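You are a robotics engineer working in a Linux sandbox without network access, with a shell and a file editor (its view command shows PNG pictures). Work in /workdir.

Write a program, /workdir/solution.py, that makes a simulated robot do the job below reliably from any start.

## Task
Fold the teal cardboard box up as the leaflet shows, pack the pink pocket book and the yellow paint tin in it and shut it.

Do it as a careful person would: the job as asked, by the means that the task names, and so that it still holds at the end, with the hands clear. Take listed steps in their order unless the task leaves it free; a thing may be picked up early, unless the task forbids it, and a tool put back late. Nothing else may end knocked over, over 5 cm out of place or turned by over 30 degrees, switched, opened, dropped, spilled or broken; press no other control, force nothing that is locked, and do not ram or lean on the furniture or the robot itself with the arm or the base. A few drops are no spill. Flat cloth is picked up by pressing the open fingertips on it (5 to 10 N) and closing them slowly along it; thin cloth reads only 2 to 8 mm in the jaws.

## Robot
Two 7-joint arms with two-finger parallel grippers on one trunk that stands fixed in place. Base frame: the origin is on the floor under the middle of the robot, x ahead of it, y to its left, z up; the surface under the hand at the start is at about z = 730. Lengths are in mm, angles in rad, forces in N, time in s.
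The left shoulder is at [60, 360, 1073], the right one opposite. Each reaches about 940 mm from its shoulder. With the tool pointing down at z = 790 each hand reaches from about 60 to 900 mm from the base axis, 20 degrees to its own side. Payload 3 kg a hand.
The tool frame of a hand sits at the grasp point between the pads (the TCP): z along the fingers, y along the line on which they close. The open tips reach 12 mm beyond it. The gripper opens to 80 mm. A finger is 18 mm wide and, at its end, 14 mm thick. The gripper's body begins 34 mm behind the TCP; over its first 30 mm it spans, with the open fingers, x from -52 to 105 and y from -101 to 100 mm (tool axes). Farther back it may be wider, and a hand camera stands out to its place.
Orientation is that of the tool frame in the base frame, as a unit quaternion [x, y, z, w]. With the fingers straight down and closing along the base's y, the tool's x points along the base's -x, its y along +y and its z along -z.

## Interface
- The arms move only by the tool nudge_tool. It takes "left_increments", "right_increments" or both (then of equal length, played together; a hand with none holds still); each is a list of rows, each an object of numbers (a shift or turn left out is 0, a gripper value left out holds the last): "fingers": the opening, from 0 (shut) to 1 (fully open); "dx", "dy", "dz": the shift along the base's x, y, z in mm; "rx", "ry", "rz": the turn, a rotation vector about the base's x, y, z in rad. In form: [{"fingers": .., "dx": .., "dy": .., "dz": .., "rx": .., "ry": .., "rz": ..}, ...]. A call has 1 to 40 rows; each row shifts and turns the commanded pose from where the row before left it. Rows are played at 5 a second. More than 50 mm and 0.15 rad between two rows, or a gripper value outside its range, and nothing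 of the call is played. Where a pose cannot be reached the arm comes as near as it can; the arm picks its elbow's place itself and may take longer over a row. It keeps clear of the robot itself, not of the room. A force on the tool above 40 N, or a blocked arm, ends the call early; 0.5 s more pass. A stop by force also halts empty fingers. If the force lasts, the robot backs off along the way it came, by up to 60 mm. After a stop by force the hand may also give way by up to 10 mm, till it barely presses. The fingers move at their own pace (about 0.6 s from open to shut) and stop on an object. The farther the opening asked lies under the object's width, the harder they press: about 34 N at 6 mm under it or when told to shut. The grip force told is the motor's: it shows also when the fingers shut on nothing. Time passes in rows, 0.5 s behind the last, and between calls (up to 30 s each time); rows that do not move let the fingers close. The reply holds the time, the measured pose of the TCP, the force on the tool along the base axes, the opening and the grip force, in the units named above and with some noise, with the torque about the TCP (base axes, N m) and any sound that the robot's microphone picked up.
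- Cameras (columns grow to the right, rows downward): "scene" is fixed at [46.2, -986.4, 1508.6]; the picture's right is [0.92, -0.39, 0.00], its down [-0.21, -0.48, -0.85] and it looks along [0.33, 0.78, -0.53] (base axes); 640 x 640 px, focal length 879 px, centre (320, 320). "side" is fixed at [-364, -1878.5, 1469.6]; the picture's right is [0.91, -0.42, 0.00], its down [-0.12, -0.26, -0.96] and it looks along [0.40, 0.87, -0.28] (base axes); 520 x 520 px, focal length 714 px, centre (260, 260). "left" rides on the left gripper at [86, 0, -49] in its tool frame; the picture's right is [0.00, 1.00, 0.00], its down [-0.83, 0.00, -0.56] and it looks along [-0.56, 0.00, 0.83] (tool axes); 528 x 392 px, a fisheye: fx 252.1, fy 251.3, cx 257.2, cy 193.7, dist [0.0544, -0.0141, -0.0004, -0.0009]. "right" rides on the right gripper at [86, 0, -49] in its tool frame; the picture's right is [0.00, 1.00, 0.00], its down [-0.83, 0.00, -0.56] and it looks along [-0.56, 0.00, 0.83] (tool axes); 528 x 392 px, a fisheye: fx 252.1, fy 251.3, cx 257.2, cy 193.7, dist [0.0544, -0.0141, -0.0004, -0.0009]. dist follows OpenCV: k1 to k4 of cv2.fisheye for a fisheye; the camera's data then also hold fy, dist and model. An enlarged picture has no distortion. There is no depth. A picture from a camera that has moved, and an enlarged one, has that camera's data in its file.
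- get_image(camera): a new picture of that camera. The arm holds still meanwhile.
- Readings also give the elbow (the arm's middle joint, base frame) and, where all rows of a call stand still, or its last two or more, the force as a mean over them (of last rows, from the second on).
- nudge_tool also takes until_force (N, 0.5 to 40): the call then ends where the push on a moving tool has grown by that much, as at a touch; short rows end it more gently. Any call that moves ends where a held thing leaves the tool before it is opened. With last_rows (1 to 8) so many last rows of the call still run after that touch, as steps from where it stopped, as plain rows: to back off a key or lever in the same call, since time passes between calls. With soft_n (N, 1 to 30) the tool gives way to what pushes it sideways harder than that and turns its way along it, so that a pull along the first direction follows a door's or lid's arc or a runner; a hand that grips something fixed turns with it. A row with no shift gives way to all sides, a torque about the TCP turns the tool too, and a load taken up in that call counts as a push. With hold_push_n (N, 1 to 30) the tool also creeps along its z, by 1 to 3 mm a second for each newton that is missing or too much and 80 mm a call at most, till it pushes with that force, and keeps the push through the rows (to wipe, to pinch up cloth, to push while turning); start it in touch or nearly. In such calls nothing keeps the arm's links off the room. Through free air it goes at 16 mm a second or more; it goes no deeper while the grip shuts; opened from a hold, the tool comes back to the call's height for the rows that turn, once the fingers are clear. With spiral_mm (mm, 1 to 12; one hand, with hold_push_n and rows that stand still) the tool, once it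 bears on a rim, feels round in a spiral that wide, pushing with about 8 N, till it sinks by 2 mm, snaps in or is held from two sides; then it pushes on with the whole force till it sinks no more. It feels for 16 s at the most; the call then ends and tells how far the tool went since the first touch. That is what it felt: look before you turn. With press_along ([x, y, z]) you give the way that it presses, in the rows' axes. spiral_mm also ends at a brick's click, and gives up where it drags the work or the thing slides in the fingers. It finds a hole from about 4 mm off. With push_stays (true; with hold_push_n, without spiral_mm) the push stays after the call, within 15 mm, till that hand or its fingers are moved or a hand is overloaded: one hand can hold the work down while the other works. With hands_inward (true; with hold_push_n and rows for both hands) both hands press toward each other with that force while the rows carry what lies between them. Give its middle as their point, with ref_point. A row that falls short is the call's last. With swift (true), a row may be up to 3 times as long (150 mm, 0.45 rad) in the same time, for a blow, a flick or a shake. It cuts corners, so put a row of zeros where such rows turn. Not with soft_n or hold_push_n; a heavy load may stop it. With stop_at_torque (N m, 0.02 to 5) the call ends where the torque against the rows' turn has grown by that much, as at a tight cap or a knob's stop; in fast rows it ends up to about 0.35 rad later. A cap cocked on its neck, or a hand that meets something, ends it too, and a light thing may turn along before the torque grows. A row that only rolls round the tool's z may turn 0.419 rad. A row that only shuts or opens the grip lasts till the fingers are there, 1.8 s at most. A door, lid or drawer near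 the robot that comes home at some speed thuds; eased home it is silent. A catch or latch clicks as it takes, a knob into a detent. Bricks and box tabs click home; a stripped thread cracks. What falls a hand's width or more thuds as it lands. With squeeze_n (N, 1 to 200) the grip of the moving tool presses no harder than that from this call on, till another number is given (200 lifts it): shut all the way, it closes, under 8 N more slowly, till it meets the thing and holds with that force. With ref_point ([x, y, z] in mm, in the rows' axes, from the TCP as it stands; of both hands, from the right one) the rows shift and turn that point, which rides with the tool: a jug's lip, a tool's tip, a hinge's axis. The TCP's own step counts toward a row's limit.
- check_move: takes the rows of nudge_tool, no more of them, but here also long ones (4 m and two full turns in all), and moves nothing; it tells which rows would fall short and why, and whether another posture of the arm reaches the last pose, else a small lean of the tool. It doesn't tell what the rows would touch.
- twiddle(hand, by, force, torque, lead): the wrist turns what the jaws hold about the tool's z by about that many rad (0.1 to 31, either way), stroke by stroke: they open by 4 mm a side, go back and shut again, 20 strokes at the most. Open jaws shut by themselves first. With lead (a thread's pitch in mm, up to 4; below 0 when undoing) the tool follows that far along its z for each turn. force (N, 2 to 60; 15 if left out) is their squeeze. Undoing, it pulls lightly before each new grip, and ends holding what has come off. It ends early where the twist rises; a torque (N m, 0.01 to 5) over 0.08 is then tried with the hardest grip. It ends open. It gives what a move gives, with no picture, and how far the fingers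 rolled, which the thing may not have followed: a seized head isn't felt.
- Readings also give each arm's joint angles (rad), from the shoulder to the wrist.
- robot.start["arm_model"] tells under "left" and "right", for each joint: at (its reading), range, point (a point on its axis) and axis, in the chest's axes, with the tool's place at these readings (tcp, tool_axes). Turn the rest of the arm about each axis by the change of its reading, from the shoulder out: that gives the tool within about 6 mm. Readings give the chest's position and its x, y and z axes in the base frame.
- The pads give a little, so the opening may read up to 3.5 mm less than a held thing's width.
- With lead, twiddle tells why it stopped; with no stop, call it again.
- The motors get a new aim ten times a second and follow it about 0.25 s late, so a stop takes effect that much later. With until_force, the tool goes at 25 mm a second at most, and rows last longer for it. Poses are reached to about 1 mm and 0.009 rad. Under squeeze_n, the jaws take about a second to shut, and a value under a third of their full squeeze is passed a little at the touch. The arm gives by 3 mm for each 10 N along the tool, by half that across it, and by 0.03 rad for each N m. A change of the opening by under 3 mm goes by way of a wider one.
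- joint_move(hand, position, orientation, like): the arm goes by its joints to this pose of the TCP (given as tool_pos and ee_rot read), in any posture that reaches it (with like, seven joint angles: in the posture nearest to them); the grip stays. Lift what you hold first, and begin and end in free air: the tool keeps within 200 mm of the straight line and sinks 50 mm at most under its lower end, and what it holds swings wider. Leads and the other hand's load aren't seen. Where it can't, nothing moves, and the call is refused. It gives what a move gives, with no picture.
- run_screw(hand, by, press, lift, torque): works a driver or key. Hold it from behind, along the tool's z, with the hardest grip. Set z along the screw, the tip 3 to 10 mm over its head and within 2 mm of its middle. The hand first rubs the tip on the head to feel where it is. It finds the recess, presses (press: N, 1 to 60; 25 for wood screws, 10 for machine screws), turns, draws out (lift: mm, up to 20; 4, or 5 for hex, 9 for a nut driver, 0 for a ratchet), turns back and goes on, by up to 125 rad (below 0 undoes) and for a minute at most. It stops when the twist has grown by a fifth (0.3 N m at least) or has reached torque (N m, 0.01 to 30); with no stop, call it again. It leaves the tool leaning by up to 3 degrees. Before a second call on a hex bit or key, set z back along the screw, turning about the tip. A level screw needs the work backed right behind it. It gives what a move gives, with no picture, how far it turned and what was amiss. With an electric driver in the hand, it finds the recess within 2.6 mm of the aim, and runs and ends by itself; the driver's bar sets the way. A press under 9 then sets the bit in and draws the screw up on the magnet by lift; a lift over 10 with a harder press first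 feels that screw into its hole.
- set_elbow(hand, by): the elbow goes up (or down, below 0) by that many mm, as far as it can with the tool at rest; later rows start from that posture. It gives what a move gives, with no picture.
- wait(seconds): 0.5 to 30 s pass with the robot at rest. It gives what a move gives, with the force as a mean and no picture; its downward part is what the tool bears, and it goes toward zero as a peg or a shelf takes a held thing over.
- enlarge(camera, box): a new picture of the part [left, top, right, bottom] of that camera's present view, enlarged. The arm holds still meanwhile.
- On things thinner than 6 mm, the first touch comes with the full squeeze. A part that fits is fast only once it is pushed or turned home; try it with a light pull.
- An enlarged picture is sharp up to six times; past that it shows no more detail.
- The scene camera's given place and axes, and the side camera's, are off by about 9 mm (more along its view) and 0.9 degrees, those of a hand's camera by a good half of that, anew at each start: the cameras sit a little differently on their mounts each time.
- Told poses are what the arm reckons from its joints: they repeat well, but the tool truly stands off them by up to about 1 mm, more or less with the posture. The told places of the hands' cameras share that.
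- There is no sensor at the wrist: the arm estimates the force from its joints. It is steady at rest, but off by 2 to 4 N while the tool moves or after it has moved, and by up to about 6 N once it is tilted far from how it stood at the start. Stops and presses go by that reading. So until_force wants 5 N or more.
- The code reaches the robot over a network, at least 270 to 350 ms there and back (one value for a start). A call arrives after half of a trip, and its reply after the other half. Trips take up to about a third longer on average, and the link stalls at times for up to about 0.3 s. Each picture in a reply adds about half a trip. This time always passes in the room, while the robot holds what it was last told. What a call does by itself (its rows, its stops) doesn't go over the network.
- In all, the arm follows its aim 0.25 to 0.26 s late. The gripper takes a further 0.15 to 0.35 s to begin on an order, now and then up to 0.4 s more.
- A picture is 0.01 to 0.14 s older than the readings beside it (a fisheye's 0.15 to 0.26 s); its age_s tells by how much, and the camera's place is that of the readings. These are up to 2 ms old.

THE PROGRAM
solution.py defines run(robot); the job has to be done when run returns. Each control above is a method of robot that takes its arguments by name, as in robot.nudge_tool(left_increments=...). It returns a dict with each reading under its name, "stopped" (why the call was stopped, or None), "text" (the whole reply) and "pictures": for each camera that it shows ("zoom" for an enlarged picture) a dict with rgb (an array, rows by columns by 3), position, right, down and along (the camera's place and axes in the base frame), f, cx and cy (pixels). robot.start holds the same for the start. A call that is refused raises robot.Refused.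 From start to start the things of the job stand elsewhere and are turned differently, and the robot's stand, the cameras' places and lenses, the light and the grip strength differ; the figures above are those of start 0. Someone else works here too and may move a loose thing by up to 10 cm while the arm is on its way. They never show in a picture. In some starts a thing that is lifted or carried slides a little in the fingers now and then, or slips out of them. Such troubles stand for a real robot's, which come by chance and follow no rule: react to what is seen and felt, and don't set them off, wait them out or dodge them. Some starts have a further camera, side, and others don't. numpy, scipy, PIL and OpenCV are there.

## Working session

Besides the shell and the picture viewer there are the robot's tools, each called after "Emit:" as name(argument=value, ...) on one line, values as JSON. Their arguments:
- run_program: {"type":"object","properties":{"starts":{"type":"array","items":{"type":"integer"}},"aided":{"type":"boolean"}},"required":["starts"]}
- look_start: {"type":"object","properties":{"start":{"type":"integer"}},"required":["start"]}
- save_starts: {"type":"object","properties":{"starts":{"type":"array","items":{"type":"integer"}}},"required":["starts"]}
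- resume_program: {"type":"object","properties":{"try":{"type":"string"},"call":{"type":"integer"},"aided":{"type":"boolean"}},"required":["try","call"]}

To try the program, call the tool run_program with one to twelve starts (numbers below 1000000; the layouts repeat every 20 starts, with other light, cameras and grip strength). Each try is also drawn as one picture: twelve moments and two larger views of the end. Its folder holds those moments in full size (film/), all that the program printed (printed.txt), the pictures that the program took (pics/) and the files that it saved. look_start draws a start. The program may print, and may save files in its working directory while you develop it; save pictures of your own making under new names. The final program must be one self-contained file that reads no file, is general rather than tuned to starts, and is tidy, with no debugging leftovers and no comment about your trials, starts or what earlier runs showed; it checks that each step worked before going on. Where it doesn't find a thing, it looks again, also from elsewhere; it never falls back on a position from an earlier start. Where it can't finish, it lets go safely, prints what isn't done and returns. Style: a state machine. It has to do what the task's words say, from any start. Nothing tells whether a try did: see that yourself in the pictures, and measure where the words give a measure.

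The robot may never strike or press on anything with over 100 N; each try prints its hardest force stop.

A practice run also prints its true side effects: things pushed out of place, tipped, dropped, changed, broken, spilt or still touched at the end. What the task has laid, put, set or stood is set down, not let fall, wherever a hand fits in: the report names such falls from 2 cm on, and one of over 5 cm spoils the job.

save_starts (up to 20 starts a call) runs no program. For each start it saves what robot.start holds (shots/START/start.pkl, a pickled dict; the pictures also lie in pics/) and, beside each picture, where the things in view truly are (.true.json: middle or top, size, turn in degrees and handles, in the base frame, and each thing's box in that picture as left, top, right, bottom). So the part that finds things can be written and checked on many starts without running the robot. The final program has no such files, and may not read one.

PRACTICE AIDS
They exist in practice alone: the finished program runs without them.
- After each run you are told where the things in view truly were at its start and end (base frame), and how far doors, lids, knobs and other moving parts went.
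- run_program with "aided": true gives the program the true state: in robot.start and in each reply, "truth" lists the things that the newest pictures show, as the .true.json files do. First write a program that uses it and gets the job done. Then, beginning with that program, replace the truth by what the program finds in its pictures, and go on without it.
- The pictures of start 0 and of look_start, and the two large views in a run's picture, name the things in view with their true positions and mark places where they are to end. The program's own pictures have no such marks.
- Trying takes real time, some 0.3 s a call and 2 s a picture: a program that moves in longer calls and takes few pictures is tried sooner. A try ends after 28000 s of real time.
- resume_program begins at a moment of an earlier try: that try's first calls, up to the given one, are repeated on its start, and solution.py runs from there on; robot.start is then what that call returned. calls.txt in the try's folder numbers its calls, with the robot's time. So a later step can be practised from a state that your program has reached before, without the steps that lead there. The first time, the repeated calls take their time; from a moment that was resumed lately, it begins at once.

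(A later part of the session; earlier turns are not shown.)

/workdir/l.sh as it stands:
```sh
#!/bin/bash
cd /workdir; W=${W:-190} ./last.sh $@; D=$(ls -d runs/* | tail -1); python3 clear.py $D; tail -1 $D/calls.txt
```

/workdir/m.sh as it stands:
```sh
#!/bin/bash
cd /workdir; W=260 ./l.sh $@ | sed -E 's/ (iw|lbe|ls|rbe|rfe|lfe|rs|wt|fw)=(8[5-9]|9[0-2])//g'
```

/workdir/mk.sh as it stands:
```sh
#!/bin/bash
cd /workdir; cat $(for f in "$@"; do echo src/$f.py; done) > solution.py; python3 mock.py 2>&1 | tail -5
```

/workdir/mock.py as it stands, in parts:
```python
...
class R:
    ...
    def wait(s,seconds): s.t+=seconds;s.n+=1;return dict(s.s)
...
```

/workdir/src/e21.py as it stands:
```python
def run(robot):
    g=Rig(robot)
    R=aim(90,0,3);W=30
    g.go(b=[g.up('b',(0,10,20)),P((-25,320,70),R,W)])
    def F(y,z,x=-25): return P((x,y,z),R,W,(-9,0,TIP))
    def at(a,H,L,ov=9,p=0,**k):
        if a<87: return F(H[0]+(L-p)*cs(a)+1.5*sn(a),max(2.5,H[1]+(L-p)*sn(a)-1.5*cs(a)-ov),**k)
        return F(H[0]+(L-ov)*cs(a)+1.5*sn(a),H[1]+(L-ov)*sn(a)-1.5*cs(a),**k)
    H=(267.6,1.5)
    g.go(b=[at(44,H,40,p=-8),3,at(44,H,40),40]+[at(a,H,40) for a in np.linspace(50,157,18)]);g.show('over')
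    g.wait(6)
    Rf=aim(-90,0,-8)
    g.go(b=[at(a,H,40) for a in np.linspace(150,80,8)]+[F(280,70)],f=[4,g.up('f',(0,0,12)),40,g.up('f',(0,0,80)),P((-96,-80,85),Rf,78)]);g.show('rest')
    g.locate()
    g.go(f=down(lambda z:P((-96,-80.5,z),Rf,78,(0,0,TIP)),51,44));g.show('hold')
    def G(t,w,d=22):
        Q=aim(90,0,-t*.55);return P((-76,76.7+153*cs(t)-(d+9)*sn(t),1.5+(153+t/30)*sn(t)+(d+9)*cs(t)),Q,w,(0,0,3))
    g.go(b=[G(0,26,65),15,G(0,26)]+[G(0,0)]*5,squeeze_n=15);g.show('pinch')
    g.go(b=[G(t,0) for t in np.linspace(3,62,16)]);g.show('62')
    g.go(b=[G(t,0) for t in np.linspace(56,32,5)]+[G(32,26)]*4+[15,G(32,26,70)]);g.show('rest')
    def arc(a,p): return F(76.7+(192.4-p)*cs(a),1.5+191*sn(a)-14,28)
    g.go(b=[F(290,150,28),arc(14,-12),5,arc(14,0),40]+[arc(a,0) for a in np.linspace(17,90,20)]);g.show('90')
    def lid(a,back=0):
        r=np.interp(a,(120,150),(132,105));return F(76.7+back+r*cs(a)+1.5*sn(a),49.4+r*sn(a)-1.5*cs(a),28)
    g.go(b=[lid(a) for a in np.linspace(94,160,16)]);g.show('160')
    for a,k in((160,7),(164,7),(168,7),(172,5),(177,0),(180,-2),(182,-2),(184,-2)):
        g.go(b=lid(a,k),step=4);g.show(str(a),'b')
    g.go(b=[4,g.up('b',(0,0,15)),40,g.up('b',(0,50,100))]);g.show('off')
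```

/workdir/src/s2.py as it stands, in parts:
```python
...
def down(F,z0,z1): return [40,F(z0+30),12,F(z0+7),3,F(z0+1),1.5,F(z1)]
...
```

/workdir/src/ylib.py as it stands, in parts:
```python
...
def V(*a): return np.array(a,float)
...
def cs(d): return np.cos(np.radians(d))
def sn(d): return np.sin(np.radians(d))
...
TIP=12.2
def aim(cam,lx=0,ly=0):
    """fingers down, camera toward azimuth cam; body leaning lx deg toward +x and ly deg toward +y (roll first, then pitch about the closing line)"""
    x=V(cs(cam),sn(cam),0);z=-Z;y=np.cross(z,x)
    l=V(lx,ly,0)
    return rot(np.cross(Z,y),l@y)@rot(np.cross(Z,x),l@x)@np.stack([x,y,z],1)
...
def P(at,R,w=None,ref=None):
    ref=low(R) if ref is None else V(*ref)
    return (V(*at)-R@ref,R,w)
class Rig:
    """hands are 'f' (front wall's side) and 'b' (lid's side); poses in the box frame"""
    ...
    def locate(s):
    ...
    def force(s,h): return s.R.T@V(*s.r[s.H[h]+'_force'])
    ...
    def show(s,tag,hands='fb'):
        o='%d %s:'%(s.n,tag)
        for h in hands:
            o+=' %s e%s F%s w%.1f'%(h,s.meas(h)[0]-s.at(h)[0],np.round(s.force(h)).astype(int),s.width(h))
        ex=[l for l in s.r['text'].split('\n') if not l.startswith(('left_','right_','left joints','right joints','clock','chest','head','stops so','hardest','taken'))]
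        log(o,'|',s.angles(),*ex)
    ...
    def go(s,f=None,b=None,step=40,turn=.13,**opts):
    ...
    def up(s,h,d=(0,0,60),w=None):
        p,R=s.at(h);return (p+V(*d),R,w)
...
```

```bash
cd /workdir; ./m.sh 2 600
```

```text
runs/060_start16
2 over: f e[0.1 0.1 0. ] F[-5 -4 25] w40.3 b e[0.3 0.1 1.5] F[0 4 2] w30.5 | box [0 0 2] y4 t0 llw=93 lf=155 rlw=93
4 rest: f e[ -0.8 -1. -10.8] F[-1 -1 0] w78.0 b e[-0.1 -0.1 0.3] F[ 1 3 -1] w30.5 | box [ 1 -8 1] y4 t0 llw=93 lf=92 rlw=93
5 hold: f e[0.3 0.2 3.1] F[-10 -3 37] w76.1 b e[-0.6 -0.3 0.7] F[1 2 0] w30.5 | box [0 0 1] y4 t0 llw=93 lf=92 rlw=93
6 pinch: f e[0.7 0.3 3.1] F[-8 -3 37] w76.3 b e[0. 0.4 0.6] F[2 1 3] w2.6 | box [1 0 1] y4 t0 llw=90 lf=92 rlw=93
7 LEFT: f e[ 2.1 -1.8 3.7] F[ 1 -1 4] w79.7 b e[ 0.3 83.3 -58.3] F[1 0 1] w2.6 | box [1 1 4] y4 t2 bw=12 llw=90 l=12 lf=92 rlw=93 stopped in row 8 (right hand): the force on the tool passed its limit at 40 N (the readi
8 62: f e[2.2 0.4 4.8] F[ 2 -1 17] w77.3 b e[-1. 2. -1.] F[ 0 4 -1] w2.9 | box [0 1 3] y4 t1 bw=55 llw=90 l=7 lf=92 rlw=93
9 rest: f e[2.1 0.6 4.9] F[ 2 -2 15] w77.3 b e[-0.7 1.1 -0.7] F[1 2 0] w25.9 | box [0 1 1] y4 t0 bw=16 llw=89 l=-1 lf=92 rlw=93
10 90: f e[1.9 0.5 4.9] F[ 2 -2 16] w77.0 b e[-0.6 1.2 -0.8] F[3 2 0] w30.0 | box [0 1 2] y4 t1 bw=82 llw=89 l=11 lf=92 rlw=93
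11 160: f e[1.8 0.6 4.9] F[ 1 0 16] w77.0 b e[-0.7 1.1 -0.8] F[1 2 0] w29.8 | box [0 1 2] y4 t0 bw=90 llw=89 l=70 lf=92 rlw=93
12 160: b e[-0.4 1.1 -0.6] F[ 1 -2 0] w30.0 | box [0 1 1] y4 t0 bw=89 llw=89 l=70 lf=92 rlw=93
13 164: b e[-0.6 0.9 -0.7] F[1 2 4] w30.0 | box [0 1 1] y4 t0 bw=90 llw=89 l=73 lf=92 rlw=93
14 168: b e[-0.6 2.4 6.1] F[-4 9 16] w30.0 | box [0 1 1] y4 t0 bw=91 llw=89 l=73 lf=92 rlw=93
15 172: b e[ 0.4 4.3 12.7] F[-5 20 31] w30.0 | box [1 0 1] y3 t0 bw=91 lbe=95 llw=89 l=73 lf=92 rbe=95 rlw=93
16 LEFT: f e[ 3. -0.3 5.4] F[ 0 -3 1] w76.8 b e[ 2.1 7.7 22.2] F[3 0 2] w30.0 | box [ 4 -2 1] y2 t0 bw=90 llw=89 l=73 lf=93 rlw=93 stopped in row 2 (left hand): the force on the tool passed its limit at 45 N (the read
17 LEFT: f e[ 3.1 -0.5 5.2] F[-1 0 4] w76.6 b e[ 3.8 5.8 21.9] F[0 4 7] w30.0 | box [ 6 -4 1] y0 t0 bw=90 llw=89 l=73 lf=94 rlw=93 stopped in row 2 (left hand): the force on the tool passed its limit at 49 N (the read
18 LEFT: f e[ 3.5 -0.6 5.1] F[-1 -1 5] w76.3 b e[ 5.3 5.7 22.1] F[4 2 3] w33.8 | box [ 6 -4 1] y0 t0 bw=90 llw=89 l=73 lf=94 rlw=93 wt=93 stopped in row 1 (left hand): the force on the tool passed its limit at 44 N (the read
19 LEFT: f e[ 3.6 -1. 5.1] F[ 2 -1 3] w77.0 b e[ 5.6 4.7 21.7] F[-1 4 5] w31.2 | box [ 7 -5 1] y0 t0 bw=90 llw=89 l=73 lf=94 rlw=93 wt=94 stopped in row 1 (left hand): the force on the tool passed its limit at 42 N (the r
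20 LEFT: f e[ 3.9 -1.9 5.1] F[-1 -1 4] w76.6 b e[ 7. 4.3 21.7] F[2 4 7] w34.6 | box [ 7 -6 1] y0 t0 bw=90 llw=89 l=73 lf=94 rlw=93 wt=95 stopped in row 1 (left hand): the force on the tool passed its limit at 46 N (the read
21 STOP: f e[ 4.3 -2.4 5.3] F[-3 -2 4] w76.1 b e[10.4 3.6 21.9] F[4 2 5] w35.3 | box [ 9 -7 1] y0 t0 bw=90 llw=89 l=73 lf=93 rlw=93 wt=95 stopped in row 1 (left hand): the force on the tool passed its limit at 44 N (the read
runs/060_start16 min 15 block block call 2 ['178 wrist wrist c7 stop', '20 block body c16 stop', '23 block body c17 stop', '23 block body c18 stop']
127 385.7 s nudge_tool
```

```bash
cd /workdir; python3 - <<'E'
s=open('src/e21.py').read()
a=s.index("    g.go(b=[g.up('b',(0,10");b=s.index("    def F(")
s=s[:a]+s[b:]
a=s.index("    def at(");b=s.index("    g.go(f=down")
s=s[:a]+"    Rf=aim(-90,0,-16)\n"+s[b:]
s=s.replace("(-96,-80.5,z)","(-96,-75.2,z)").replace(",28)",",34)")
s=s.replace("((160,7),(164,7),(168,7),(172,5),(177,0),(180,-2),(182,-2),(184,-2))","((164,0),(168,0),(172,0),(177,0),(180,0),(182,0),(184,0))")
s=s.replace("g.show(str(a),'b')","g.show(str(a),'b')\n        if g.force('b')[2]>12: break")
open('src/e22.py','w').write(s)
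E
FROM=060:4 GAP=12 ./mk.sh ylib s2 s3 e22
```

```text
mock ok, 36 s 
[0.01, 0.5, 0.69, 2.04, -0.43, 0.7, -0.54] [-0.4, 0.45, 0.72, 2.71, -0.46, 0.03, -0.93]
```

Emit:
resume_program(try="060_start16", call=110, aided=true)

```text
start 16: the program ran to its end; ended at 383 s after 14 calls; force stops 0; side effects: bx roll is still touched; bx lid is still touched; picture: runs/061_start16/film.png
truly, at the start (base frame, mm): teal cardboard box middle [464.0, -48.0, 731.0], turned 3.0 degrees; pink pocket book middle [451.0, 388.0, 740.0], turned 88.0 degrees; teal cardboard box inside top [464.0, -47.0, 733.0], turned 3.0 degrees; yellow paint tin middle [569.0, 335.0, 739.0], turned -33.0 degrees; teal cardboard box right front ear middle [574.0, -145.0, 731.0], turned to -0.0 degrees (shut 90.0, open 0.0); teal cardboard box front wall middle [469.0, -149.0, 731.0], turned to -0.0 degrees (shut 90.0, open 0.0); teal cardboard box wall top middle [470.0, -176.0, 731.0], turned to -0.0 degrees (shut 90.0, open 0.0); teal cardboard box inner wall middle [472.0, -203.0, 731.0], turned to 0.0 degrees (shut 90.0, open 0.0); teal cardboard box right side middle [569.0, -43.0, 731.0], turned to -0.0 degrees (shut 90.0, open 0.0); teal cardboard box left front ear middle [364.0, -156.0, 731.0], turned to -0.0 degrees (shut 90.0, open 0.0); teal cardboard box left side middle [358.0, -54.0, 731.0], turned to -0.0 degrees (shut 90.0, open 0.0); teal cardboard box right back ear middle [564.0, 57.0, 731.0], turned to 0.0 degrees (shut 90.0, open 0.0); teal cardboard box back wall middle [459.0, 52.0, 731.0], turned to -0.0 degrees (shut 90.0, open 0.0); teal cardboard box lid flap middle [449.0, 239.0, 731.0], turned to 0.0 degrees (shut 90.0, open 0.0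); box leaflet middle [810.0, -33.0, 863.0], turned -80.0 degrees; teal cardboard box lid middle [454.0, 148.0, 731.0], turned to 0.0 degrees (shut 90.0, open 0.0)
truly, at the end (base frame, mm): teal cardboard box middle [494.0, -55.0, 732.0], turned 4.0 degrees; pink pocket book middle [451.0, 388.0, 740.0], turned 88.0 degrees; yellow paint tin middle [569.0, 335.0, 739.0], turned -33.0 degrees; teal cardboard box lid flap middle [495.0, -63.0, 878.0], turned to 92.0 degrees (shut 90.0, open 0.0); teal cardboard box lid middle [491.0, -5.0, 834.0], turned to 58.3 degrees (shut 90.0, open 0.0); teal cardboard box right lid wing middle [568.0, -16.0, 825.0], turned to 92.6 degrees (shut 90.0, open 0.0); teal cardboard box left side middle [413.0, -61.0, 756.0], turned to 89.5 degrees (shut 90.0, open 0.0); teal cardboard box wall top middle [499.0, -128.0, 780.0], turned to 87.2 degrees (shut 90.0, open 0.0); teal cardboard box front wall middle [499.0, -132.0, 756.0], turned to 90.1 degrees (shut 90.0, open 0.0); teal cardboard box left lid wing middle [415.0, -26.0, 825.0], turned to 89.7 degrees (shut 90.0, open 0.0); teal cardboard box right back ear middle [544.0, 22.0, 756.0], turned to 88.1 degrees (shut 90.0, open 0.0); teal cardboard box right side middle [576.0, -50.0, 756.0], turned to 89.5 degrees (shut 90.0, open 0.0); teal cardboard box back wall middle [488.0, 30.0, 754.0], turned to 68.9 degrees (shut 90.0, open 0.0); teal cardboard box left back ear middle [435.0, 15.0, 756.0], turned to 88.1 degrees (shut 90.0, open 0.0); box leaflet middle [812.0, -33.0, 863.0], turned -80.0 degrees; purple sample album middle [737.0, -402.0, 730.0], turned -90.0 degrees
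truly, parts that move: teal cardboard box right front ear turns from 90 (shut) to 0 (open) degrees: -0 at the start, -0 to -0 on the way, -0 at the end; teal cardboard box front wall turns from 90 (shut) to 0 (open) degrees: -0 at the start, -0 to 90.5 on the way, 90.1 at the end; teal cardboard box wall top turns from 90 (shut) to 0 (open) degrees: -0 at the start, -0 to 87.2 on the way, 87.2 at the end; teal cardboard box inner wall turns from 90 (shut) to 0 (open) degrees: 0 at the start, 0 to 0 on the way, 0 at the end; teal cardboard box right side turns from 90 (shut) to 0 (open) degrees: -0 at the start, -0 to 89.5 on the way, 89.5 at the end; teal cardboard box left front ear turns from 90 (shut) to 0 (open) degrees: -0 at the start, -0 to -0 on the way, -0 at the end; teal cardboard box left side turns from 90 (shut) to 0 (open) degrees: -0 at the start, -0 to 89.5 on the way, 89.5 at the end; teal cardboard box right back ear turns from 90 (shut) to 0 (open) degrees: 0 at the start, 0 to 91 on the way, 88.1 at the end
```

```bash
cd /workdir; ./m.sh 2 600
```

```text
runs/061_start16
1 hold: f e[0.5 0.4 6.1] F[-3 1 18] w77.5 b e[-0.2 -0.2 0.2] F[1 3 0] w30.5 | box [0 0 2] y4 t0 bw=-1 llw=93 lf=92 rlw=93
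2 pinch: f e[0.8 0.7 6.1] F[-2 -1 18] w77.3 b e[0.2 0.2 0.4] F[1 0 0] w2.9 | box [0 0 2] y4 t0 llw=90 lf=92 rlw=93
3 62: f e[ 1.5 -0.2 6. ] F[-2 -1 17] w77.5 b e[0.3 1.3 0.2] F[0 5 0] w2.9 | box [1 0 4] y4 t2 bw=53 llw=90 l=7 lf=92 rlw=93
4 rest: f e[1.9 0.6 6.2] F[ 0 -2 17] w77.8 b e[-0. 0.3 -0.2] F[1 2 0] w25.9 | box [1 0 2] y4 t0 bw=16 llw=90 l=-1 lf=92 rlw=93
5 90: f e[1.9 0. 6. ] F[-1 -1 18] w77.5 b e[0. 0.1 0.1] F[ 1 1 -1] w30.0 | box [ 2 -1 3] y4 t1 bw=81 llw=90 l=11 lf=92 rlw=93
6 160: f e[2. 0.4 6. ] F[-1 0 17] w77.8 b e[ 0.3 0.3 -0.3] F[2 3 2] w30.0 | box [ 2 -1 2] y4 t0 bw=90 llw=90 l=70 lf=98 rlw=93
7 164: b e[0.5 0.4 0. ] F[0 1 2] w30.0 | box [ 2 -1 2] y4 t0 bw=90 llw=90 l=74 lf=100 rlw=93
8 168: b e[ 0.4 -0.1 -0. ] F[1 0 0] w30.0 | box [ 2 -1 1] y4 t0 bw=90 llw=90 l=78 lf=98 rlw=93
9 172: b e[ 0.5 0.1 -0.4] F[2 0 1] w30.0 | box [ 2 -1 1] y4 t0 bw=90 llw=90 l=82 lf=97 rlw=93
10 177: b e[ 1. 0.4 -0.2] F[ 3 2 -1] w30.0 | box [2 0 1] y4 t0 bw=89 llw=90 l=88 lf=94 rlw=93
11 180: b e[0.6 0.4 0.6] F[2 3 2] w29.8 | box [2 0 1] y4 t0 bw=89 llw=90 l=91 lf=92 rlw=93
12 182: b e[0.5 0.2 1. ] F[2 2 3] w30.0 | box [2 0 1] y4 t0 bw=90 llw=90 l=93 lf=92 rlw=93
13 184: b e[ 0.6 -0.5 4.4] F[ 0 3 10] w30.0 | box [2 0 1] y4 t0 bw=91 llw=90 l=92 lf=93 rlw=93
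14 off: f e[2. 0.1 5.8] F[ 0 -2 16] w78.0 b e[-0.4 -0.1 -0.2] F[ 2 1 -1] w30.0 | box [2 0 1] y4 t0 bw=69 llw=90 l=58 lf=92 rlw=93
runs/061_start16 min 18 block body call 13 []
124 383.1 s nudge_tool
```

```bash
cd /workdir; grep -l "waited\|wait" runs/0[0-2]*/log.txt runs/0[0-2]*/printed.txt 2>/dev/null; for f in $(grep -l "waited" runs/0[0-2]*/log.txt); do echo $f; grep -E "waited|rolled" $f | cut -c1-150; done; for f in $(grep -l " wait " runs/0[0-2]*/log.txt); do echo $f; cut -c1-60 $f | tail -24; done
```

```text
runs/006_start6/log.txt
runs/007_start6/log.txt
runs/008_start6/log.txt
runs/009_start6/log.txt
runs/012_start16/log.txt
runs/013_start16/log.txt
runs/016_start16/log.txt
runs/022_start16/log.txt
runs/022_start16/log.txt
22 rolled: f e[0.5 0.5 2.6] F[0 1 7] w2.4 | box [ 4 -2  1] y3 t0 ls=119
waited 1.430511474609375e-06 [-0.15, -0.41, 0.24] 118.9 55.8
26 rolled: f e[4.  1.3 6.3] F[ 3  1 14] w2.4 | box [ 6 -3  1] y2 t0 ls=119
waited 37.479816913604736 [-0.29, -0.18, 0.01] 119.4 97.0
30 rolled: f e[1.5 1.  3.2] F[-1  4  9] w2.4 | box [ 4 -2  1] y3 t0 ls=120
waited 39.674901485443115 [0.21, -0.22, -0.05] 120.1 137.8
34 rolled: f e[1.  1.2 3.2] F[ 0 -2 10] w2.4 | box [ 4 -3  1] y3 t0 ls=120
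waited 40.328152894973755 [0.36, -0.44, -0.06] 119.8 178.4
38 rolled: f e[1.4 1.2 3.2] F[-1  1  9] w2.4 | box [ 4 -2  1] y3 t0 ls=120
waited 36.43404841423035 [-0.25, -0.21, 0.35] 120.1 219.1
42 rolled: f e[1.3 1.5 3.4] F[-1  2  9] w2.4 | box [ 4 -2  1] y3 t0 ls=120
waited 37.93954396247864 [-0.15, -0.21, 0.22] 119.9 258.9
runs/012_start16/log.txt
17 a44 pad [-113.6  -54.7   28.8] ls 5.1 F [-1.   0.5  1.2] 
18 a50 pad [-110.2  -54.8   32.5] ls 5.1 F [ 0.2 -0.3 -0.2] 
19 a60 pad [-104.3  -54.5   37.2] ls 5.1 F [-0.4  0.   0. ] 
20 p pad [-139.6  -54.9   37.9] ls 5.1 F [1.2 0.3 1.7] FL [ 
21 p pad [-139.1  -54.5    6.2] ls 5.1 F [-3.7 -3.2 15.4] FL
22 p pad [-137.4  -54.5    6.6] ls 5.1 F [0.1 1.1 2. ] FL [1
23 p pad [-99.9 -55.2  24.7] ls 5.1 F [-0.6  0.8  1.1] FL [-
24 p pad [-85.8 -55.9  37.9] ls 5.1 F [-0.2  1.1  0.8] FL [-
25 p pad [-82.9 -55.6  39.5] ls 5.1 F [-0.7 -0.1  1.2] FL [-
26 p pad [-124.7  -55.4   39.6] ls 5.1 F [0.4 0.9 1.1] FL [-
27 p pad [-124.4  -55.9   19.6] ls 5.1 F [-0.9  1.   1.3] FL
28 p pad [-82.8 -55.6  39.9] ls 5.1 F [-0.6 -0.9 -0.1] FL [-
29 p pad [-70.3 -55.5  39.5] ls 5.1 F [0.2 0.  1.7] FL [-0.1
30 p pad [-60.1 -55.4  37.6] ls 5.1 F [-1.9  0.8  1. ] FL [-
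31 p pad [-114.9  -56.3   39.7] ls 5.1 F [1.3 0.3 1.4] FL [0
32 p pad [-60.  -55.9  37.6] ls 5.1 F [ 0.  -0.5  0.7] FL [-
33 p pad [-50.1 -55.3  27.9] ls 5.1 F [-0.4 -0.1  1.4] FL [0
34 p pad [-110.7  -55.3   39.6] ls 5.1 F [1.8 0.3 1.8] FL [1
35 p pad [-50.1 -55.7  27.9] ls 5.1 F [ 0.1 -0.8  0.8] FL [1
36 p pad [-41.9 -56.   13.8] ls 5.1 F [-1.4  0.   1.1] FL [1
37 p pad [-59.8 -56.4  39.1] ls 5.1 F [ 1.   0.3 -0.3] FL [2
38 p pad [-109.7  -55.8   39.5] ls 5.1 F [0.8 0.2 0.8] FL [1
39 wait pad [-109.6  -55.9   39.3] ls 5.1 F [ 0.5 -0.2  1.4]
40 wait pad [-109.6  -55.9   39.3] ls 5.2 F [-0.9  0.3  0.6]
runs/013_start16/log.txt
17 a44 pad [-116.6  -57.7   28.9] ls 23.0 F [-9.2 -3.4  0.4]
18 a50 pad [-114.   -57.9   31.8] ls 26.9 F [-9.  -4.8  0.1]
19 a60 pad [-105.7  -57.5   37.5] ls 44.5 F [-5.5 -4.   1.8]
20 p pad [-139.   -55.7   38.8] ls 18.4 F [0.9 0.4 0. ] 461.
21 p pad [-139.3  -56.4    3. ] ls 18.4 F [0.5 0.3 1. ] 461.
22 p pad [-119.2  -55.3    8.4] ls 18.4 F [-0.7  1.4  1. ] 4
23 p pad [-104.1  -57.9   25.1] ls 39.4 F [-9.8 -3.5  4.1] 4
24 p pad [-87.2 -57.1  38.2] ls 64.1 F [-6.1 -2.   4.1] 465.
25 p pad [-83.7 -56.7  39.8] ls 68.7 F [-4.3 -3.5  1.3] 465.
26 p pad [-124.1  -55.5   40.7] ls 32.6 F [1.3 0.6 0.5] 465.
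27 p pad [-124.4  -56.3   20. ] ls 32.6 F [-0.8  0.2  0.7] 4
28 p pad [-82.3 -55.5  39.9] ls 32.6 F [ 0.   1.3 -0.1] 464.
29 p pad [-69.5 -55.7  40.2] ls 32.6 F [ 0.1 -0.8  1.3] 464.
30 p pad [-59.5 -55.5  37.9] ls 32.6 F [-1.7  1.   0.9] 464.
31 p pad [-113.6  -55.7   40.7] ls 32.6 F [ 1.5 -0.2  0.9] 4
32 p pad [-59.6 -55.8  38. ] ls 32.6 F [-0.3 -0.4 -0.3] 464.
33 p pad [-49.4 -55.9  28. ] ls 32.6 F [ 0.  -0.3  1. ] 464.
34 p pad [-109.5  -55.5   40.3] ls 32.6 F [2.4 0.1 1.4] 464.
35 p pad [-48.8 -55.6  27.7] ls 32.6 F [-1.  -0.7  1.1] 464.
36 p pad [-41.4 -56.   14. ] ls 32.6 F [-1.9 -0.4  0.7] 464.
37 p pad [-59.2 -56.   40.1] ls 32.6 F [ 1.1 -0.2 -0.1] 464.
38 p pad [-109.1  -56.    39.8] ls 32.6 F [0.8 0.7 0.4] 464.
39 wait pad [-109.3  -55.8   39.9] ls 32.6 F [0.6 0.1 1. ] 4
40 wait pad [-109.3  -55.8   39.9] ls 32.6 F [-0.9 -0.2  0.4
runs/016_start16/log.txt
3 near [-133.7  -18.3   11.1] ls 32.6 F [-0.4 -0.7  2.4] 462
4 hold [-134.   -18.3   11.3] ls 32.6 F [-1.3 -1.   0.9] 463
[-2.7  4.  10.3]
[0.328, 0.735, 0.36, 2.094, 0.463, 0.106, -1.333] [-0.065, 0
5 top [-88.7 -18.2  36.9] ls 80.5 F [-5.   0.4  4.4] 465.0 0
6 back [-128.4  -18.1   12.8] ls 39.9 F [0.5 0.7 0.8] 465.0 
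7 top [-88.9 -18.1  36.9] ls 80.1 F [-3.6 -0.8  3.4] 465.0 0
8 back [-128.8  -18.3   12.5] ls 41.9 F [0.5 0.  1.3] 465.0 
9 top [-88.1 -17.9  36.6] ls 81.2 F [-3.9 -0.2  3.2] 465.0 0
10 held [-88.  -18.3  36.3] ls 81.2 F [-3.1  0.3  2.9] 465.0
11 back [-129.1  -17.6   12.4] ls 46.6 F [0.7 0.6 1.5] 465.0
12 top [-67.4 -18.3  36.4] ls 112.4 F [-5.1 -2.2  1.2] 465.0
13 back [-122.   -18.    20.5] ls 57.1 F [-0.3  0.   2.5] 46
14 top [-53.8 -18.8  25.7] ls 138.4 F [-8.  -2.2 10.6] 466.0
15 back [-115.6  -17.9   27.4] ls 71.9 F [-0.2 -0.5  1.2] 46
16 top [-49.3 -18.6  19.5] ls 146.2 F [-15.4  -3.1  33.3] 46
17 back [-108.1  -18.4   31.4] ls 79.5 F [-0.1  0.3  1.2] 46
18 top [-48.7 -18.   19.5] ls 146.8 F [-13.4  -1.1  33.6] 46
19 held [-48.3 -18.1  19.3] ls 147.0 F [-12.6  -1.5  32.8] 4
20 back [-107.3  -18.6   31.3] ls 87.7 F [ 0.  -0.7  1.9] 46
21 wait [-107.3  -18.5   31.4] ls 87.7 F [ 0.4 -0.4  1.6] 46
22 wait [-107.3  -18.5   31.4] ls 87.6 F [ 0.9 -0.5  1.9] 46
23 wait [-107.3  -18.5   31.4] ls 87.6 F [0.6 0.9 0.7] 466.0
```

```bash
cd /workdir; cat > src/e23.py <<'E'
TOP,LEAN=137,20
def run(robot):
    g=Rig(robot);g.cmd['f']=(g.cmd['f'][0]-V(.7,1,10.6),g.cmd['f'][1])
    R=aim(90,0,3);W=30
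    g.go(b=[g.up('b',(0,10,20)),P((-25,320,70),R,W)])
    def F(y,z,x=-25): return P((x,y,z),R,W,(-9,0,TIP))
    def at(a,H,L,ov=9,p=0,**k):
        if a<87: return F(H[0]+(L-p)*cs(a)+1.5*sn(a),max(2.5,H[1]+(L-p)*sn(a)-1.5*cs(a)-ov),**k)
        return F(H[0]+(L-ov)*cs(a)+1.5*sn(a),H[1]+(L-ov)*sn(a)-1.5*cs(a),**k)
    H=(267.6,1.5)
    g.go(b=[at(44,H,40,p=-8),3,at(44,H,40),40]+[at(a,H,40) for a in np.linspace(50,TOP,18)]);g.show('over','b')
    g.wait(6)
    Rf=aim(-90,0,-LEAN)
    g.go(b=[at(a,H,40) for a in np.linspace(TOP-8,55,8)]+[F(295,70)]);g.show('rest','b')
    g.go(f=[4,g.up('f',(0,0,14)),40,g.up('f',(0,0,90)),P((-96,-80,85),Rf,78)])
    g.locate()
    g.go(f=down(lambda z:P((-96,-75.2,z),Rf,78,(0,0,TIP)),52,45));g.show('hold','f')
    def G(t,w,d=22):
        Q=aim(90,0,-t*.55);return P((-76,76.7+153*cs(t)-(d+9)*sn(t),1.5+(153+t/30)*sn(t)+(d+9)*cs(t)),Q,w,(0,0,3))
    g.go(b=[G(0,26,65),15,G(0,26)]+[G(0,0)]*5,squeeze_n=15)
    g.go(b=[G(t,0) for t in np.linspace(3,62,16)]+[G(t,0) for t in np.linspace(56,32,5)]+[G(32,26)]*4+[15,G(32,26,70)])
    def arc(a,p): return F(76.7+(192.4-p)*cs(a),1.5+191*sn(a)-14,34)
    def lid(a,back=0):
        r=np.interp(a,(120,150),(132,105));return F(76.7+back+r*cs(a)+1.5*sn(a),49.4+r*sn(a)-1.5*cs(a),34)
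    g.go(b=[F(290,150,34),arc(14,-12),5,arc(14,0),40]+[arc(a,0) for a in np.linspace(17,90,20)]+[lid(a) for a in np.linspace(94,140,10)]);g.show('140','b')
    for a in(146,152,156,160,164,170,176,180,183):
        g.go(b=lid(a),step=4);g.show(str(a),'b')
        if g.force('b')[2]>12: break
    g.wait(15)
    g.go(b=[2,g.up('b',(0,0,15)),40,g.up('b',(0,50,100))]);g.show('off','b')
    g.go(f=[4,g.up('f',(0,0,14)),40,g.up('f',(60,-60,90))]);g.show('off','f')
    g.wait(30);g.go(b=g.up('b',(0,0,1)));g.show('later','b')
E
FROM=054:15 GAP=12 ./mk.sh ylib s2 s3 e23
```

```text
mock ok, 109 s 
[-0.01, 0.49, 0.7, 2.07, -0.42, 0.7, -0.55] [-1.26, 0.51, 1.45, 2.64, -0.39, 0.42, -1.12]
```

Emit:
resume_program(try="054_start16", call=106, aided=true)

```text
start 16: the program ran to its end; ended at 432 s after 19 calls; force stops 0; side effects: bx flap is still touched; picture: runs/062_start16/film.png
truly, at the start (base frame, mm): teal cardboard box middle [464.0, -48.0, 731.0], turned 3.0 degrees; pink pocket book middle [451.0, 388.0, 740.0], turned 88.0 degrees; teal cardboard box inside top [464.0, -47.0, 733.0], turned 3.0 degrees; yellow paint tin middle [569.0, 335.0, 739.0], turned -33.0 degrees; teal cardboard box right front ear middle [574.0, -145.0, 731.0], turned to -0.0 degrees (shut 90.0, open 0.0); teal cardboard box front wall middle [469.0, -149.0, 731.0], turned to -0.0 degrees (shut 90.0, open 0.0); teal cardboard box wall top middle [470.0, -176.0, 731.0], turned to -0.0 degrees (shut 90.0, open 0.0); teal cardboard box inner wall middle [472.0, -203.0, 731.0], turned to 0.0 degrees (shut 90.0, open 0.0); teal cardboard box right side middle [569.0, -43.0, 731.0], turned to -0.0 degrees (shut 90.0, open 0.0); teal cardboard box left front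 ear middle [364.0, -156.0, 731.0], turned to -0.0 degrees (shut 90.0, open 0.0); teal cardboard box left side middle [358.0, -54.0, 731.0], turned to -0.0 degrees (shut 90.0, open 0.0); teal cardboard box right back ear middle [564.0, 57.0, 731.0], turned to 0.0 degrees (shut 90.0, open 0.0); teal cardboard box back wall middle [459.0, 52.0, 731.0], turned to -0.0 degrees (shut 90.0, open 0.0); teal cardboard box lid flap middle [449.0, 239.0, 731.0], turned to 0.0 degrees (shut 90.0, open 0.0); box leaflet middle [810.0, -33.0, 863.0], turned -80.0 degrees; teal cardboard box lid middle [454.0, 148.0, 731.0], turned to 0.0 degrees (shut 90.0, open 0.0)
truly, at the end (base frame, mm): teal cardboard box middle [495.0, -47.0, 731.0], turned 2.0 degrees; pink pocket book middle [451.0, 388.0, 740.0], turned 88.0 degrees; teal cardboard box inside top [495.0, -45.0, 733.0], turned 2.0 degrees; yellow paint tin middle [569.0, 335.0, 739.0], turned -33.0 degrees; teal cardboard box lid flap middle [493.0, 16.0, 914.0], turned to 80.6 degrees (shut 90.0, open 0.0); teal cardboard box right lid wing middle [569.0, 29.0, 843.0], turned to 92.7 degrees (shut 90.0, open 0.0); teal cardboard box lid middle [492.0, 45.0, 843.0], turned to 40.6 degrees (shut 90.0, open 0.0); teal cardboard box wall top middle [497.0, -120.0, 780.0], turned to 87.2 degrees (shut 90.0, open 0.0); teal cardboard box left lid wing middle [416.0, 24.0, 843.0], turned to 90.0 degrees (shut 90.0, open 0.0); teal cardboard box front wall middle [498.0, -124.0, 756.0], turned to 89.4 degrees (shut 90.0, open 0.0); teal cardboard box right back ear middle [547.0, 29.0, 756.0], turned to 87.2 degrees (shut 90.0, open 0.0); teal cardboard box right side middle [577.0, -44.0, 756.0], turned to 89.1 degrees (shut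 90.0, open 0.0); teal cardboard box back wall middle [492.0, 43.0, 752.0], turned to 57.5 degrees (shut 90.0, open 0.0); teal cardboard box left side middle [413.0, -50.0, 756.0], turned to 89.1 degrees (shut 90.0, open 0.0); teal cardboard box left back ear middle [438.0, 26.0, 756.0], turned to 87.0 degrees (shut 90.0, open 0.0); box leaflet middle [812.0, -33.0, 863.0], turned -80.0 degrees
truly, parts that move: teal cardboard box right front ear turns from 90 (shut) to 0 (open) degrees: -0 at the start, -0 to -0 on the way, -0 at the end; teal cardboard box front wall turns from 90 (shut) to 0 (open) degrees: -0 at the start, -0 to 90.6 on the way, 89.4 at the end; teal cardboard box wall top turns from 90 (shut) to 0 (open) degrees: -0 at the start, -0 to 87.2 on the way, 87.2 at the end; teal cardboard box inner wall turns from 90 (shut) to 0 (open) degrees: 0 at the start, 0 to 0 on the way, 0 at the end; teal cardboard box right side turns from 90 (shut) to 0 (open) degrees: -0 at the start, -0 to 89.1 on the way, 89.1 at the end; teal cardboard box left front ear turns from 90 (shut) to 0 (open) degrees: -0 at the start, -0 to -0 on the way, -0 at the end; teal cardboard box left side turns from 90 (shut) to 0 (open) degrees: -0 at the start, -0 to 89.1 on the way, 89.1 at the end; teal cardboard box right back ear turns from 90 (shut) to 0 (open) degrees: 0 at the start, 0 to 90.1 on the way, 87.2 at the end
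```

```bash
cd /workdir; ./m.sh 2 600
```

```text
runs/062_start16
2 over: b e[0.4 0.2 1.2] F[2 4 3] w30.5 | box [0 0 2] y4 t0 llw=93 lf=136 rlw=93
4 rest: b e[ 0.4 -0.2 -0.1] F[ 1 1 -1] w30.5 | box [0 0 2] y4 t0 llw=93 lf=80 rlw=93
6 hold: f e[1.1 0.3 5.4] F[-3 -2 16] w77.0 | box [0 0 2] y4 t0 llw=93 lf=80 rlw=93
10 140: b e[ 0.6 0.2 -0.5] F[1 1 1] w30.0 | box [2 0 2] y4 t0 bw=90 llw=90 l=50 lf=80 rlw=93
11 146: b e[ 1.1 -0.5 0.1] F[ 1 -1 0] w29.8 | box [2 0 1] y4 t0 bw=90 llw=90 l=56 lf=80 rlw=93
12 152: b e[ 1.1 -0.1 0.1] F[1 1 0] w30.0 | box [2 0 1] y4 t0 bw=90 llw=90 l=62 lf=80 rlw=93
13 156: b e[1.6 1.8 4.9] F[-1 10 10] w30.0 | box [2 0 1] y4 t0 bw=90 llw=90 l=62 lf=79 rlw=93
14 160: b e[1.8 2.7 9.5] F[-4 19 22] w30.0 | box [ 3 -1 1] y3 t0 bw=90 llw=90 l=64 lf=74 rlw=93
16 off: b e[ 0.9 -0.3 -0.7] F[ 1 1 -1] w29.8 | box [ 4 -1 1] y2 t0 bw=59 llw=90 l=42 lf=79 rlw=93
17 off: f e[ 0.3 -0.4 0.7] F[-1 1 0] w78.0 | box [4 0 1] y2 t0 bw=58 llw=90 l=41 lf=80 rlw=93
19 later: b e[ 0.9 -0.4 -0.6] F[2 1 0] w30.0 | box [4 0 1] y2 t0 bw=58 llw=90 l=41 lf=81 rlw=93
runs/062_start16 min 20 block block call 2 []
125 431.9 s nudge_tool
```

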